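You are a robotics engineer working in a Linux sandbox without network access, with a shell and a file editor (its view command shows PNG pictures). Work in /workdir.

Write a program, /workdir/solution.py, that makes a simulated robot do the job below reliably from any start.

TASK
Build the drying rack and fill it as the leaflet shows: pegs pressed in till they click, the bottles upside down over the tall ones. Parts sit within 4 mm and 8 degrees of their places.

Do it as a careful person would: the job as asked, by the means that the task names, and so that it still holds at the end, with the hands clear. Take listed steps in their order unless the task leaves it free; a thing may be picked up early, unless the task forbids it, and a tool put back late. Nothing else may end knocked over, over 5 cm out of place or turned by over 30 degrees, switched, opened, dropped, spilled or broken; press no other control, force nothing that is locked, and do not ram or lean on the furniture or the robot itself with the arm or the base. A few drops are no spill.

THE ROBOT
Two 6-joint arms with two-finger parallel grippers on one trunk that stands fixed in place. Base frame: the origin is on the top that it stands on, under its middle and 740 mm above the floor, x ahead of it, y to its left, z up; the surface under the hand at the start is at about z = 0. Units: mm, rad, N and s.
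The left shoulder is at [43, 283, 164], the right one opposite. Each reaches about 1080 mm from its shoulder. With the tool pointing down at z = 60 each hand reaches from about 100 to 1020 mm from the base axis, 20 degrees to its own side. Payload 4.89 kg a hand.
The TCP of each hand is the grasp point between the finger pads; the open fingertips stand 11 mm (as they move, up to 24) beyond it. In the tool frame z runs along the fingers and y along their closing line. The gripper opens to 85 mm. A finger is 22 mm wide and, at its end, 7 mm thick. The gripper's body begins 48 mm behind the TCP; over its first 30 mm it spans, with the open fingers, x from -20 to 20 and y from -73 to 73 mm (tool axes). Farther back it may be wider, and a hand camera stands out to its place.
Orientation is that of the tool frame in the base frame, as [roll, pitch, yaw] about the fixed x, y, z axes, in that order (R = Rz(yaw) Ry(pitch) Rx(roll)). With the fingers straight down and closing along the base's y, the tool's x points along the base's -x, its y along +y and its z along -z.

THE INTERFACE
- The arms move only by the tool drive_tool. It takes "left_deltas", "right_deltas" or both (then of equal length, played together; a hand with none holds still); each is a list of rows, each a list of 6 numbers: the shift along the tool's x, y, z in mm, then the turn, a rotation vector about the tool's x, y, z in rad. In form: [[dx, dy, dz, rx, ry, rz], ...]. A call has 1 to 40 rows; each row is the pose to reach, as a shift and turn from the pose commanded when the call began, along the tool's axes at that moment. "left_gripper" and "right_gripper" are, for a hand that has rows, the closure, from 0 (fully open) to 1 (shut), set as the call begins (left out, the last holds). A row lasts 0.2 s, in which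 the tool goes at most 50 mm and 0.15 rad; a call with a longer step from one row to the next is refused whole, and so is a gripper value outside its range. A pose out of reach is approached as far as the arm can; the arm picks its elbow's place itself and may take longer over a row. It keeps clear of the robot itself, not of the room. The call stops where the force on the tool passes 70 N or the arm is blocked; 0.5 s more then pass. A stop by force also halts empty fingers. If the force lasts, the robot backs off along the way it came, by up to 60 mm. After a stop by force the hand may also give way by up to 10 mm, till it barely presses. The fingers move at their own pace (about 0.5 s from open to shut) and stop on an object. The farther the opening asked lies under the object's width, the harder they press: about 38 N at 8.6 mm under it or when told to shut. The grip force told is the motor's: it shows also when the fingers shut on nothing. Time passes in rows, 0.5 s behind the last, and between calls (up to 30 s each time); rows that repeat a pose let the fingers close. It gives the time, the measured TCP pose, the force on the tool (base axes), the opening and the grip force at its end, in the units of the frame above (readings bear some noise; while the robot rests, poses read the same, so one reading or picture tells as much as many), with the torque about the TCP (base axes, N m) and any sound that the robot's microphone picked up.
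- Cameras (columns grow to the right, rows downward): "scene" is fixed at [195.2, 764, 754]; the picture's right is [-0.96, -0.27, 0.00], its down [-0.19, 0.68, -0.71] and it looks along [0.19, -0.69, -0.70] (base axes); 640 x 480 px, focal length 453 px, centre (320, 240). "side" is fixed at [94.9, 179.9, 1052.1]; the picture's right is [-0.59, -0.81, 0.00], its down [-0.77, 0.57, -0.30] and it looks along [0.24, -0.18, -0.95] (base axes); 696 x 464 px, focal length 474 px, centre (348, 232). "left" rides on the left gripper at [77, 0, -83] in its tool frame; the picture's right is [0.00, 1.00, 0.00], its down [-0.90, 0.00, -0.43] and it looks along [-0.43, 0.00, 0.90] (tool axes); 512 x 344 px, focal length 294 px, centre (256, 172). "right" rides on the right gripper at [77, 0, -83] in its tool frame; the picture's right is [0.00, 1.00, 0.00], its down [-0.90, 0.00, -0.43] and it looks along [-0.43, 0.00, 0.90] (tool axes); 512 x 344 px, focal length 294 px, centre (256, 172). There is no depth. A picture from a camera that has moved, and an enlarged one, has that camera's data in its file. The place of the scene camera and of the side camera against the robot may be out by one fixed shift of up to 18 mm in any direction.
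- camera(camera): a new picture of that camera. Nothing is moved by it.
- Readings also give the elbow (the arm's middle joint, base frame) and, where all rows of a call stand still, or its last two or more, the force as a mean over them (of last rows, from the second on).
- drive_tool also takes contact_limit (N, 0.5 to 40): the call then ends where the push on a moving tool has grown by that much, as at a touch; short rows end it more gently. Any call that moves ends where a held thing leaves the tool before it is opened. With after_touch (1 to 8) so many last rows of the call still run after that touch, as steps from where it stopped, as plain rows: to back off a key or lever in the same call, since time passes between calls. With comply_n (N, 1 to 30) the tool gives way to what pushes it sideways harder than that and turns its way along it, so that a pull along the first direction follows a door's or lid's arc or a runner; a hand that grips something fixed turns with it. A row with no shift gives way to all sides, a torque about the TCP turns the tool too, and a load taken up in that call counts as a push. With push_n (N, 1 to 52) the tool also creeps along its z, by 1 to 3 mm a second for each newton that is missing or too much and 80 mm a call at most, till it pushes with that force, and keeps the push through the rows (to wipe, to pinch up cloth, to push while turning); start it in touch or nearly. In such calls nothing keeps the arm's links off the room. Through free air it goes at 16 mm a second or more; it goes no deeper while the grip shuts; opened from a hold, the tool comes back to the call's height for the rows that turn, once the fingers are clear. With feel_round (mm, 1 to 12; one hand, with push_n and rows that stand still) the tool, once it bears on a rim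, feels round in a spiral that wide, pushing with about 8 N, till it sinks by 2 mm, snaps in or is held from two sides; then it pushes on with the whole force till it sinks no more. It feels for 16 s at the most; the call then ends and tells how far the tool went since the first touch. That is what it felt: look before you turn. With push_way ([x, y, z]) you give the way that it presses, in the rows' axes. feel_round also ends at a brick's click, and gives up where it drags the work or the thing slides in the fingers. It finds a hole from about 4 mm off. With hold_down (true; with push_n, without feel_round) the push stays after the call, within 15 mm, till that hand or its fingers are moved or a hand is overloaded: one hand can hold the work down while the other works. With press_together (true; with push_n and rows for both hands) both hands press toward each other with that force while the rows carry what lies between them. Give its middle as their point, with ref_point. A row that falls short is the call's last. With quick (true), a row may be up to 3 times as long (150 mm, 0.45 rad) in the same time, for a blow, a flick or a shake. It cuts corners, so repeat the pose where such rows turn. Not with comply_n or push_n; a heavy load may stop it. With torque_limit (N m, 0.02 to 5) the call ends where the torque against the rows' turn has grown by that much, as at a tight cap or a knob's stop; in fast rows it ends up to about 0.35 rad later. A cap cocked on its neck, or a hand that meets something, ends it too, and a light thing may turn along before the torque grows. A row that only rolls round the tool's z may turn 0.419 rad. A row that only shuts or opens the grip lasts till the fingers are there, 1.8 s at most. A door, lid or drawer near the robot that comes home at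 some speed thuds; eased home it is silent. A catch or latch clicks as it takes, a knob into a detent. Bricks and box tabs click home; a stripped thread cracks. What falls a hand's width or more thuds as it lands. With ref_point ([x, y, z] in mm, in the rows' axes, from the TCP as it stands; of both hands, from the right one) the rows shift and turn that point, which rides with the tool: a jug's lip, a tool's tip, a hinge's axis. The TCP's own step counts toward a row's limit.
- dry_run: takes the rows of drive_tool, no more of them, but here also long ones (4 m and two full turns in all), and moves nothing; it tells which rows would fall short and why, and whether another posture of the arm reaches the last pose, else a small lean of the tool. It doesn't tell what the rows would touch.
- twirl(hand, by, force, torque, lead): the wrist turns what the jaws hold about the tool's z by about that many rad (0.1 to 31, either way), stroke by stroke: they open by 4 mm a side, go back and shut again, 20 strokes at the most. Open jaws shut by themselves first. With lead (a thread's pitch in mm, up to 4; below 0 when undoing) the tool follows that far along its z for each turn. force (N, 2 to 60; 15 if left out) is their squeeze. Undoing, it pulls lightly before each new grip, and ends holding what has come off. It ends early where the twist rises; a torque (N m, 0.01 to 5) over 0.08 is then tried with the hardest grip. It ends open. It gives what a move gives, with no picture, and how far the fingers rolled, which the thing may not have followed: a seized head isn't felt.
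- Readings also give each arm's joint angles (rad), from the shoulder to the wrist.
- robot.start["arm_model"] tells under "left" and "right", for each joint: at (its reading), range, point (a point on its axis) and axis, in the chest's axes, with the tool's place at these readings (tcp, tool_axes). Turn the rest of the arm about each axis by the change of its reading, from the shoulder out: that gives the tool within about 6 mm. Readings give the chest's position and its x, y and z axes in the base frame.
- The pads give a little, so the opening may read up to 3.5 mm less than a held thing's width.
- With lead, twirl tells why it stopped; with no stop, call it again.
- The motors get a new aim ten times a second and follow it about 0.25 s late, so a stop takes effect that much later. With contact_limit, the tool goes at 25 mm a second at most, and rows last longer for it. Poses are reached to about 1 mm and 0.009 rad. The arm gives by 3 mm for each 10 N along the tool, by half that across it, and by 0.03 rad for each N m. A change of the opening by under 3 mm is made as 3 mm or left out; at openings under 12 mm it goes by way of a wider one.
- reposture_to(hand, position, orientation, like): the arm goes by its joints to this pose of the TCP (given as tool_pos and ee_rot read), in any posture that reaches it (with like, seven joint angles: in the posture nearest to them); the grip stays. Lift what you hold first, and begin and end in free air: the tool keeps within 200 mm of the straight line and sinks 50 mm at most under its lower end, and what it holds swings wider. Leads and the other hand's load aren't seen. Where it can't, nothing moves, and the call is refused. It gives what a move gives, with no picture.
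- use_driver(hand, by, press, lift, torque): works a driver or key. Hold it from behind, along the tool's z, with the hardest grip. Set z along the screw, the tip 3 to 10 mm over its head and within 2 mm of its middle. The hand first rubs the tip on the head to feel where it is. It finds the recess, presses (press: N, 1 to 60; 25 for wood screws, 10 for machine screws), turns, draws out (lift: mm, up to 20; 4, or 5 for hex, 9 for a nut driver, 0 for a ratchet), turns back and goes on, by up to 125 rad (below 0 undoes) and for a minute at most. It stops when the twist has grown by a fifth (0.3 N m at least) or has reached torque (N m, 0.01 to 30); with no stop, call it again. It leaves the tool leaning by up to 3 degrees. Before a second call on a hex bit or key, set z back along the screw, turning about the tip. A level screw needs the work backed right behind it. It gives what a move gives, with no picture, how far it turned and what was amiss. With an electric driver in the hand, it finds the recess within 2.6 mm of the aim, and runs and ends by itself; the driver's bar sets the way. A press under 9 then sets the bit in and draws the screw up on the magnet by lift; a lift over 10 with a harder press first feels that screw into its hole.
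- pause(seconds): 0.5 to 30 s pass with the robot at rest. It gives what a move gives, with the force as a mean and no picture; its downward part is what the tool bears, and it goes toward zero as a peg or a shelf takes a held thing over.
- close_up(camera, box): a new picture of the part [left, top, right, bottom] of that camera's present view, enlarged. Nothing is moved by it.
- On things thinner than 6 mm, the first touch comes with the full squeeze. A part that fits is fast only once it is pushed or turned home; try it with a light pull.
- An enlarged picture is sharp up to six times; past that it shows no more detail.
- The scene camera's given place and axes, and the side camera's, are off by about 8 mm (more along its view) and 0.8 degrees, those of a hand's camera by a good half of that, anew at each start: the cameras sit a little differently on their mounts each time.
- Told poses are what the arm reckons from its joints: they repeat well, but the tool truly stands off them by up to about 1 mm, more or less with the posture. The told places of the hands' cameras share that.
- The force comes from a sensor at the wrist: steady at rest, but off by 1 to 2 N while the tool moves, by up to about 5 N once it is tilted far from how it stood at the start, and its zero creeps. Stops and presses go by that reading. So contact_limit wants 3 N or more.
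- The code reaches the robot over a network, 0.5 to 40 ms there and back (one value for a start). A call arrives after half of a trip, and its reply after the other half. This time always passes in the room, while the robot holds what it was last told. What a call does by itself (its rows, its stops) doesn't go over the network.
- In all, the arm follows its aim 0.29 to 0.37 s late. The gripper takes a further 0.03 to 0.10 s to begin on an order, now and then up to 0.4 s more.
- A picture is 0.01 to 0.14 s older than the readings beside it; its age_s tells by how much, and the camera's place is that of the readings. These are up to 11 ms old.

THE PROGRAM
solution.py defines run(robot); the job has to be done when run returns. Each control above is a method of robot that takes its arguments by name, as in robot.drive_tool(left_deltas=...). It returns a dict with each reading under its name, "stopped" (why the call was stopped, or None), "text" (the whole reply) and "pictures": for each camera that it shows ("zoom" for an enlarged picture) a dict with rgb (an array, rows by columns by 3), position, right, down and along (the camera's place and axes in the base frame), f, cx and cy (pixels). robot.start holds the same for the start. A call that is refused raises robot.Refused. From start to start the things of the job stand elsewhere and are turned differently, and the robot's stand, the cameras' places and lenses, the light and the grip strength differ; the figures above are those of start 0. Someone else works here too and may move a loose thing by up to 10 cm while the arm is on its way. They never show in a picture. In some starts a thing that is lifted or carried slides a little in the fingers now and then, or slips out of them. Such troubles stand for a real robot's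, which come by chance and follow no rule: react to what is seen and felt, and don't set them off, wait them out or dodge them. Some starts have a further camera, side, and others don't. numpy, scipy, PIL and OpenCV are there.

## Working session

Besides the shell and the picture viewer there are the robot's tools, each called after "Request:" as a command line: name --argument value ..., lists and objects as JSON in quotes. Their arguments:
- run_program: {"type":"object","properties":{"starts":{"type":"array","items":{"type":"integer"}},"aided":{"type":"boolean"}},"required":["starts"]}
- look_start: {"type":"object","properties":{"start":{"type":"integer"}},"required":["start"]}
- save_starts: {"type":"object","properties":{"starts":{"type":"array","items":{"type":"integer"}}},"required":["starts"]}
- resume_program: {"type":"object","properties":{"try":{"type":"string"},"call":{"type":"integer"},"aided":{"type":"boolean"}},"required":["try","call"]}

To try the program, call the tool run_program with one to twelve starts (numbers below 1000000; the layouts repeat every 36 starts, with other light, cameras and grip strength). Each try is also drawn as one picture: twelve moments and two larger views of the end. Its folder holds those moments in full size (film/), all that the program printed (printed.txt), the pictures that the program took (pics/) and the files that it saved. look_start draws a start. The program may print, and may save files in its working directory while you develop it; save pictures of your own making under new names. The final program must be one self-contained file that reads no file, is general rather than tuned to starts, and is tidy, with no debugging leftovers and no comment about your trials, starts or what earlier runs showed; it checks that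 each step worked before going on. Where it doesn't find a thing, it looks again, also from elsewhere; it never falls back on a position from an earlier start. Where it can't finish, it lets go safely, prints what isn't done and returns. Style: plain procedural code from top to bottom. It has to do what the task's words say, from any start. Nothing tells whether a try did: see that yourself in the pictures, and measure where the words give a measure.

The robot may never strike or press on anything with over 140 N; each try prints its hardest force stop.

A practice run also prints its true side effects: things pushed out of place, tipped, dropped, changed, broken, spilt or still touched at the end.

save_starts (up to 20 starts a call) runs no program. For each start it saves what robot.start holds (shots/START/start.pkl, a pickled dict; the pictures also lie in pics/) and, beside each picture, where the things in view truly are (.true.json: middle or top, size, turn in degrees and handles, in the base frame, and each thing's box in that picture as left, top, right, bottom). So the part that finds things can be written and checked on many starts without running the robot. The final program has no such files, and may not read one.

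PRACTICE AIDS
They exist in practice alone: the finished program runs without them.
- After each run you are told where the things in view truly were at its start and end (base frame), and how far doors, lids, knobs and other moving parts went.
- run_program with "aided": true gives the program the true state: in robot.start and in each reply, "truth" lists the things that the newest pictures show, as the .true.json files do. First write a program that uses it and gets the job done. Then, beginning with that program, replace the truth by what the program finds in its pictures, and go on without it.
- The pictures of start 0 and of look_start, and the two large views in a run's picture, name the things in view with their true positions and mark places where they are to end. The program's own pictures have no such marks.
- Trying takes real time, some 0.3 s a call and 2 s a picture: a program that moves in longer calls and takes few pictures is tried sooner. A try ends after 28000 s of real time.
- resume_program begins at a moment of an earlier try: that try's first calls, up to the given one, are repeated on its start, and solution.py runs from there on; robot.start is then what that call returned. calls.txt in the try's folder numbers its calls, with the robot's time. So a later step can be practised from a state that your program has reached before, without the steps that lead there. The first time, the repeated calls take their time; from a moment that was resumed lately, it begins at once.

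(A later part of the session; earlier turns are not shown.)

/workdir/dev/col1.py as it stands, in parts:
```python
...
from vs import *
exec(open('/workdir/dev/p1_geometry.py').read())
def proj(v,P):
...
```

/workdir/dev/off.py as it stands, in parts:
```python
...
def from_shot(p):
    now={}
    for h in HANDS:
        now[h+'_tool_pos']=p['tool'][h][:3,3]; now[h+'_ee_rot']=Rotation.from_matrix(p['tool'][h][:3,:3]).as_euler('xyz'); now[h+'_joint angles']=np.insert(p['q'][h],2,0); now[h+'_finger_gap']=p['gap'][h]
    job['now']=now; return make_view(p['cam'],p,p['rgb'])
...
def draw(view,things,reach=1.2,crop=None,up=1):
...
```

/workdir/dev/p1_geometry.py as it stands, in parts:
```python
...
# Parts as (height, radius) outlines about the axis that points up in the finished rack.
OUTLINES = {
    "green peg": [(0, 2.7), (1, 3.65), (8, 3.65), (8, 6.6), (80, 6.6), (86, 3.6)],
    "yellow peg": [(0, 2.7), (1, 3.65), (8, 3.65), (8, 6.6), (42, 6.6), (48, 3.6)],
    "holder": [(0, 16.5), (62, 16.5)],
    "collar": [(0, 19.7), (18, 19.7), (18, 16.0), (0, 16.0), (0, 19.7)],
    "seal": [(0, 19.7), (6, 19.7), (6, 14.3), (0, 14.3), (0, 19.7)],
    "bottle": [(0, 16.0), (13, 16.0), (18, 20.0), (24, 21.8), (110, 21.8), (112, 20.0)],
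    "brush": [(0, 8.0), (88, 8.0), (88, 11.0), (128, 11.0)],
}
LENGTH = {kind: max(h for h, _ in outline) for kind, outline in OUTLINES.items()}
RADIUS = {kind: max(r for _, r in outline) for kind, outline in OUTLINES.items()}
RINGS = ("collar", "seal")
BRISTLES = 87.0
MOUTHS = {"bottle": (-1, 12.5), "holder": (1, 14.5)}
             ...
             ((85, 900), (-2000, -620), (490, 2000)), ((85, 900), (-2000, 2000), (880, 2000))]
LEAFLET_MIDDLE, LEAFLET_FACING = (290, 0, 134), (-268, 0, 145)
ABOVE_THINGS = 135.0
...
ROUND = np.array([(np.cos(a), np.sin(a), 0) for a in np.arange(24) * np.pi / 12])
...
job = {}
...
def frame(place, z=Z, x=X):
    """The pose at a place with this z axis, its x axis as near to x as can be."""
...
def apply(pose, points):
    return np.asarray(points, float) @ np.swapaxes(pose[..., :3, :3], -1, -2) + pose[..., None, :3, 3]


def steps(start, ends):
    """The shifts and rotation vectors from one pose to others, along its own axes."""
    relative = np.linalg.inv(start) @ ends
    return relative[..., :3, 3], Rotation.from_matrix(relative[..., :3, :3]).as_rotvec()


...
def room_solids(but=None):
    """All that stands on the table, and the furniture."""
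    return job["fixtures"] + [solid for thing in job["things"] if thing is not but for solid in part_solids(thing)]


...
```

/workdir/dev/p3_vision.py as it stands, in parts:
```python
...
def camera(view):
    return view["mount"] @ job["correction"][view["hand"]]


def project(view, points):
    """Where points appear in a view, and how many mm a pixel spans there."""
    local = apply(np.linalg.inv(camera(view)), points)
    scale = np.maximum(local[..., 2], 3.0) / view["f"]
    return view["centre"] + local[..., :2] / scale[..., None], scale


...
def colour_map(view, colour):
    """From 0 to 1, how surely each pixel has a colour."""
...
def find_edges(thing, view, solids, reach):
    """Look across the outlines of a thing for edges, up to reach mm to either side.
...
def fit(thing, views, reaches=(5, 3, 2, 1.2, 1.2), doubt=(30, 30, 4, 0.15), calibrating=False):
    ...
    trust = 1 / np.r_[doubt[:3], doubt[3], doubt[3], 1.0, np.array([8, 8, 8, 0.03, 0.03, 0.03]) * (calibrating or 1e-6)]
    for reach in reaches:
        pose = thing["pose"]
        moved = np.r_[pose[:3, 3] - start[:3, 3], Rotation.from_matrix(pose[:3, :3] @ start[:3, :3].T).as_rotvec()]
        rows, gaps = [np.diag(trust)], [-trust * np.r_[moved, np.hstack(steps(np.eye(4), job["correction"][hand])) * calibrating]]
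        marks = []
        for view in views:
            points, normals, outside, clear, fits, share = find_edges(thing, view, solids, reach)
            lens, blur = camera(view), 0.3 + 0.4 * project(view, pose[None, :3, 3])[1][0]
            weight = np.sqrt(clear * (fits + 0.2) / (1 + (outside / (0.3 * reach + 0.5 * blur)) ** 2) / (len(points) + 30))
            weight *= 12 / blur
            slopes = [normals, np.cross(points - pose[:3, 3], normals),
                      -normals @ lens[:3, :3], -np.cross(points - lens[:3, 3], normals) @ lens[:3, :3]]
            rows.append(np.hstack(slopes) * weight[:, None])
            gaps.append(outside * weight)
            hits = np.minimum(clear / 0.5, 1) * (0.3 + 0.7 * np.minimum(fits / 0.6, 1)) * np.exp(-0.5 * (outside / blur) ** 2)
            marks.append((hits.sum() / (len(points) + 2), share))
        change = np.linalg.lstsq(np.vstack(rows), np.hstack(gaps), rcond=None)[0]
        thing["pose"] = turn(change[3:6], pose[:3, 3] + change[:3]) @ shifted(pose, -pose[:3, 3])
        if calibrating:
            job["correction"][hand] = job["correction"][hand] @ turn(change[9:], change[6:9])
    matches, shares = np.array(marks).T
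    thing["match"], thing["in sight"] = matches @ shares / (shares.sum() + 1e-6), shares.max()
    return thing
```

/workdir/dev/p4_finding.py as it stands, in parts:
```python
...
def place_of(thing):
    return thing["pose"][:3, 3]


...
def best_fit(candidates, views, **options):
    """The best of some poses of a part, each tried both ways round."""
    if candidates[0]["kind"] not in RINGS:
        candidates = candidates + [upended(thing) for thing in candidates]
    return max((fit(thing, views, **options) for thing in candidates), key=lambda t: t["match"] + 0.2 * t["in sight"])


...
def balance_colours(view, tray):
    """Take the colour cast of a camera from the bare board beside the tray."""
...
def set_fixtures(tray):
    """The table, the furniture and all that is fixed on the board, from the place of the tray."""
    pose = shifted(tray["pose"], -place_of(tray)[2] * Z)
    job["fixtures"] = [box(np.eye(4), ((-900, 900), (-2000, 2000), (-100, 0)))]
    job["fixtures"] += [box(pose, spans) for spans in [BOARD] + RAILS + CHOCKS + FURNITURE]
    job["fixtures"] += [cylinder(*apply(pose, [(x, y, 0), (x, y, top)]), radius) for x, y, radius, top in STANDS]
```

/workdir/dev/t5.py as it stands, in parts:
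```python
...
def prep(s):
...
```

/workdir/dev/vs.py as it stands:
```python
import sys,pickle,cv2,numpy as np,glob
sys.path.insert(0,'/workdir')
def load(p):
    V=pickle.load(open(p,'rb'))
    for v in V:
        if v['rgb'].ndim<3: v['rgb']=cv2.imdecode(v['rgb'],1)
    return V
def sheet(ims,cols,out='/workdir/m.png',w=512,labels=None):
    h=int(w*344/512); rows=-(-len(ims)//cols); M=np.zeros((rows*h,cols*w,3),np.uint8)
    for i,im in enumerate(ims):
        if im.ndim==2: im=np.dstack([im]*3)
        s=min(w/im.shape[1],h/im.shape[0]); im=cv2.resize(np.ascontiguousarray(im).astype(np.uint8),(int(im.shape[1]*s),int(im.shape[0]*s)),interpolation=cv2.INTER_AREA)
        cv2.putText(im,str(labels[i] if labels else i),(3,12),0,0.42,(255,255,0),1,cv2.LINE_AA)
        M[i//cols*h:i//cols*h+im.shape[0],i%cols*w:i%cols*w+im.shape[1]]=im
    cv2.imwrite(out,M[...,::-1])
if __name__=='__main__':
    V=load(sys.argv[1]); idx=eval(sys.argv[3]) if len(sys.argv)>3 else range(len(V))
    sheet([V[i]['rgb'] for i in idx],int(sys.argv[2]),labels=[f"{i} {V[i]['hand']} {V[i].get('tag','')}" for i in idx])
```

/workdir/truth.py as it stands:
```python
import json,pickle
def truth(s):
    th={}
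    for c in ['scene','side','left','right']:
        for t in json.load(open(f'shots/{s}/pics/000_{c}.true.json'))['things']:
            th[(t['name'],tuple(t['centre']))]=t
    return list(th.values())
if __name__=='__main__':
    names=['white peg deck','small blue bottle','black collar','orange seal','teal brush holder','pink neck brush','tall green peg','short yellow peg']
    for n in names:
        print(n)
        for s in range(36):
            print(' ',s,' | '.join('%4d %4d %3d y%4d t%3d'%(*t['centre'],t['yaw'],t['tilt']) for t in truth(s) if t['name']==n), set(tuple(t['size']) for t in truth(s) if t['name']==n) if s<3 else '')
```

```bash
cd /workdir; cat > dev/t6.py <<'E'
exec(open('/workdir/dev/off.py').read())
from truth import truth
S=pickle.load(open('/workdir/runs/005_start24/shots.pkl','rb'))
tray={'kind':'tray','pose':frame([320,-20,0])}; set_fixtures(tray)
fit({'kind':'deck','pose':frame([410,250,11.6])},[from_shot(S[i]) for i in range(8)],(10,8,5,3,2,1.2,1.2,1.2),(.3,.3,.3,.002),True)
fit(tray,[from_shot(S[i]) for i in (23,24,26,27)],(10,8,5,3,2,1.2,1.2,1.2),(.3,.3,.3,.002),True)
balance_colours(from_shot(S[24]),tray); balance_colours(from_shot(S[20]),tray)
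print(job['balance'],np.hstack(steps(np.eye(4),job['correction']['right']))*[1,1,1,57,57,57])
T=truth(24); ims=[]
for idx,kind in (((8,11,14,17),'collar'),((9,12,15,18),'yellow peg'),((30,35,40),'bottle'),((31,36,41),'brush'),((32,37,42),'seal'),((33,38,43),'green peg'),((44,45,46),'bottle')):
    V=[from_shot(S[i]) for i in idx]
    c=[t for t in T if kind in t['name'] and 'holder' not in t['name']]; t=min(c,key=lambda t:np.linalg.norm(project(V[0],[t['centre']])[0]-(256,172)))
    lying=t['tilt']>45
    best=best_fit([{'kind':kind,'pose':frame(t['centre'],a)} for a in (ROUND[:12] if lying else [Z])],V,reaches=(5,4,3,2,1.5,1.2,1.2),doubt=(30,30,10,.1))
    print(kind,t['centre'],place_of(best),best['pose'][:3,2],round(best['match'],2))
    A=[]
    for v in V:
        P,N,o,cl,f,sh=find_edges(best,v,room_solids(),1.5); L=apply(np.linalg.inv(best['pose']),P); n=N@best['pose'][:3,:3]
        A.append(np.column_stack([L[:,2]+LENGTH[kind]/2,np.hypot(L[:,0],L[:,1]),n[:,2],o,cl,f]))
    A=np.concatenate(A); hs=sorted(set(h for h,_ in OUTLINES[kind])); out=[]
    for h,r in sorted(set(OUTLINES[kind]+([(0 if kind=='bottle' else 62,MOUTHS[kind][1])] if kind in MOUTHS else []))):
        m=(abs(A[:,0]-h)<.01)&(abs(A[:,1]-r)<.01)
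        if m.any(): out.append(f"rim({h},{r}) {np.median(A[m,3]):+.2f} nz{A[m,2].mean():.1f}")
    for a,b in zip(hs,hs[1:]):
        m=(A[:,0]>a+.01)&(A[:,0]<b-.01)
        if m.any(): out.append(f"side{a}-{b} {np.median(A[m,3]):+.2f}")
    print('   ','; '.join(out))
    ims+=[draw(V[k],[best],crop=25,up=2) for k in (0,-1)]
sheet(ims,4,w=400)
E
python3 dev/t6.py
```

```text
{'left': array([1.01, 1.  , 0.95]), 'right': array([0.98, 1.  , 0.97])} [ -6.3    1.72 -11.49   0.37  -0.17  -0.48]
collar [270.0, 292.0, 15.0] [270.14 292.13  14.56] [-0.02 -0.03  1.  ] 0.6
    rim(0,16.0) -0.36 nz-0.3; rim(0,19.7) -0.05 nz-0.3; rim(18,16.0) -0.14 nz0.4; rim(18,19.7) +0.03 nz0.3; side0-18 -0.20
yellow peg [277.0, 356.0, 12.0] [277.54 355.74  12.33] [ 0.86  0.51 -0.02] 0.77
    rim(0,2.7) -0.03 nz-0.9; rim(1,3.65) -0.10 nz-0.4; rim(8,6.6) +0.04 nz-0.7; rim(42,6.6) -0.30 nz0.3; rim(48,3.6) -0.03 nz0.7; side1-8 -0.02; side8-42 -0.15; side42-48 +0.02
bottle [473.0, -353.0, 62.0] [ 473.22 -352.64   62.34] [ 0.  0. -1.] 0.49
    rim(0,12.5) -0.09 nz0.0; rim(0,16.0) +0.02 nz-0.4; rim(18,20.0) -0.30 nz-0.4; rim(24,21.8) -0.17 nz-0.2; rim(110,21.8) -0.16 nz0.3; side0-13 +0.05; side18-24 -0.15; side24-110 +0.24
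brush [382.0, -355.0, 70.0] [ 382.33 -354.99   65.67] [-0.  0.  1.] 0.69
    rim(88,11.0) -0.54 nz-0.2; rim(128,11.0) +0.04 nz0.3; side0-88 -0.10; side88-128 -0.09
seal [315.0, -275.0, 17.0] [ 315.38 -275.41   16.43] [-0.   -0.02  1.  ] 0.87
    rim(0,14.3) -0.12 nz-0.3; rim(0,19.7) +0.03 nz-0.3; rim(6,14.3) -0.05 nz0.3; rim(6,19.7) +0.08 nz0.3; side0-6 +0.19
green peg [230.0, -190.0, 51.0] [ 230.13 -190.55   50.06] [ 0.01 -0.    1.  ] 0.57
    rim(8,6.6) -0.10 nz-0.3; rim(80,6.6) -0.40 nz0.2; rim(86,3.6) +0.13 nz0.6; side8-80 -0.46; side80-86 +0.03
bottle [483.0, -496.0, 21.0] [ 482.92 -496.21   21.24] [0.1  1.   0.01] 0.53
    rim(0,12.5) -0.05 nz0.0; rim(0,16.0) -0.23 nz-0.8; rim(18,20.0) -0.36 nz-0.4; rim(24,21.8) -0.11 nz-0.2; rim(110,21.8) -0.32 nz0.4; rim(112,20.0) -0.26 nz0.9; side0-13 +0.11; side13-18 -0.71; side18-24 -0.17; side24-110 +0.29
```

View /workdir/m.png

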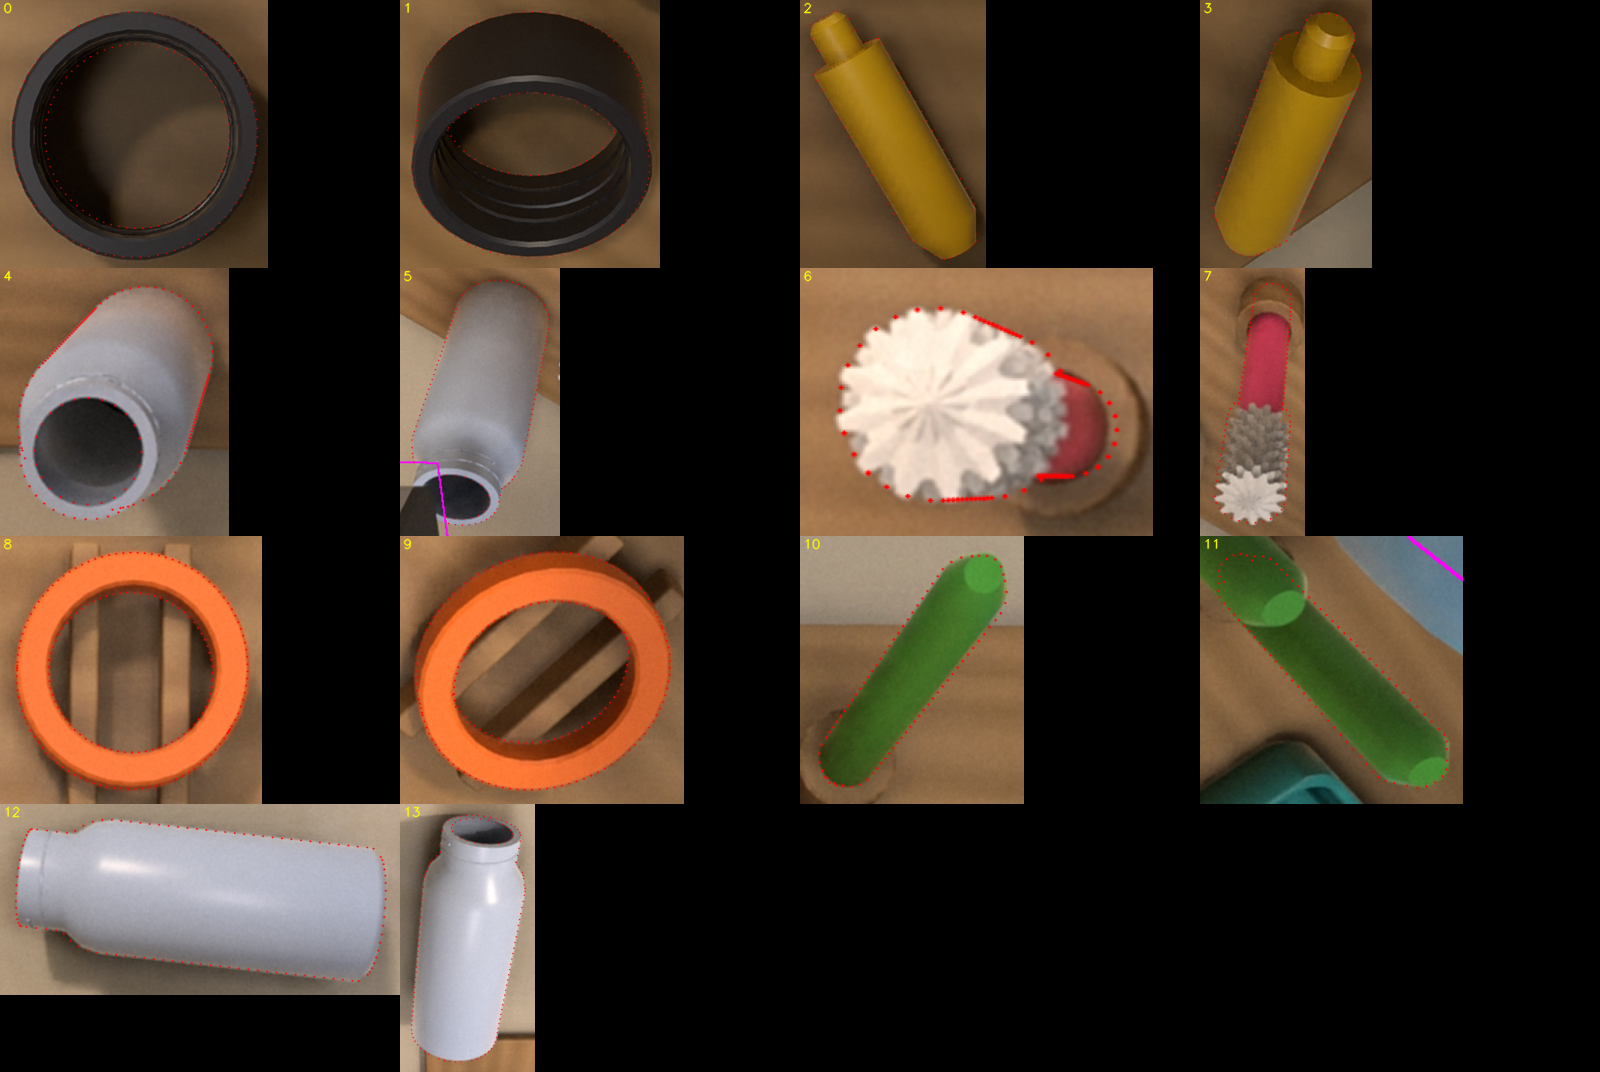

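```bash
cd /workdir; python3 - <<'E'
p='dev/p1_geometry.py'; s=open(p).read()
a=s.index('OUTLINES = {'); b=s.index('LENGTH = {')
s=s[:a]+'''OUTLINES = {
    "green peg": [(0, 2.7), (1, 3.6), (8, 3.6), (8, 6.1), (80, 6.1), (86, 3.5)],
    "yellow peg": [(0, 2.7), (1, 3.6), (8, 3.6), (8, 6.5), (42, 6.4), (48, 3.6)],
    "holder": [(0, 16.5), (62, 16.5)],
    "collar": [(0, 19.7), (18, 19.7), (18, 16.2), (0, 16.2), (0, 19.7)],
    "seal": [(0, 19.7), (6, 19.7), (6, 14.3), (0, 14.3), (0, 19.7)],
    "bottle": [(0, 16.0), (14, 16.0), (18, 19.6), (24, 22.0), (109, 22.0), (112, 19.5)],
    "brush": [(0, 8.0), (85, 8.0), (85, 10.7), (124, 10.9), (128, 2.0)],
}
'''+s[b:]
s=s.replace("BRISTLES = 87.0","BRISTLES = 84.0").replace("(290, 0, 134), (-268, 0, 145)","(282, 0, 138), (-268, 0, 145)")
open(p,'w').write(s)
p='dev/p3_vision.py'; s=open(p).read()
s=s.replace("blur = camera(view), 0.3 + 0.4 *","blur = camera(view), 0.45 + 0.5 *").replace("weight *= 12 / blur","weight *= 5 / blur").replace("np.minimum(clear / 0.5, 1)","np.minimum(clear / 0.4, 1)")
open(p,'w').write(s)
E
cat > dev/t7.py <<'E'
exec(open('/workdir/dev/t5.py').read().split("if __name__")[0])
ims=[]
for s,i,c in ((7,4,'blue'),(22,7,'blue'),(139,5,'blue'),(7,3,'black'),(22,4,'black'),(86,0,'black')):
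    R,V,tr,tray,leaf=prep(s); v=V[i]
    ims+=[draw(v,[leaf]),np.where(v['robot'],.35,1)[...,None]*colour_map(v,c)[...,None]*255*np.ones(3)+v['robot'][...,None]*np.array([40,0,0])]
sheet(ims,4,w=450)
E
python3 dev/t7.py
```

```text
(no output)
```

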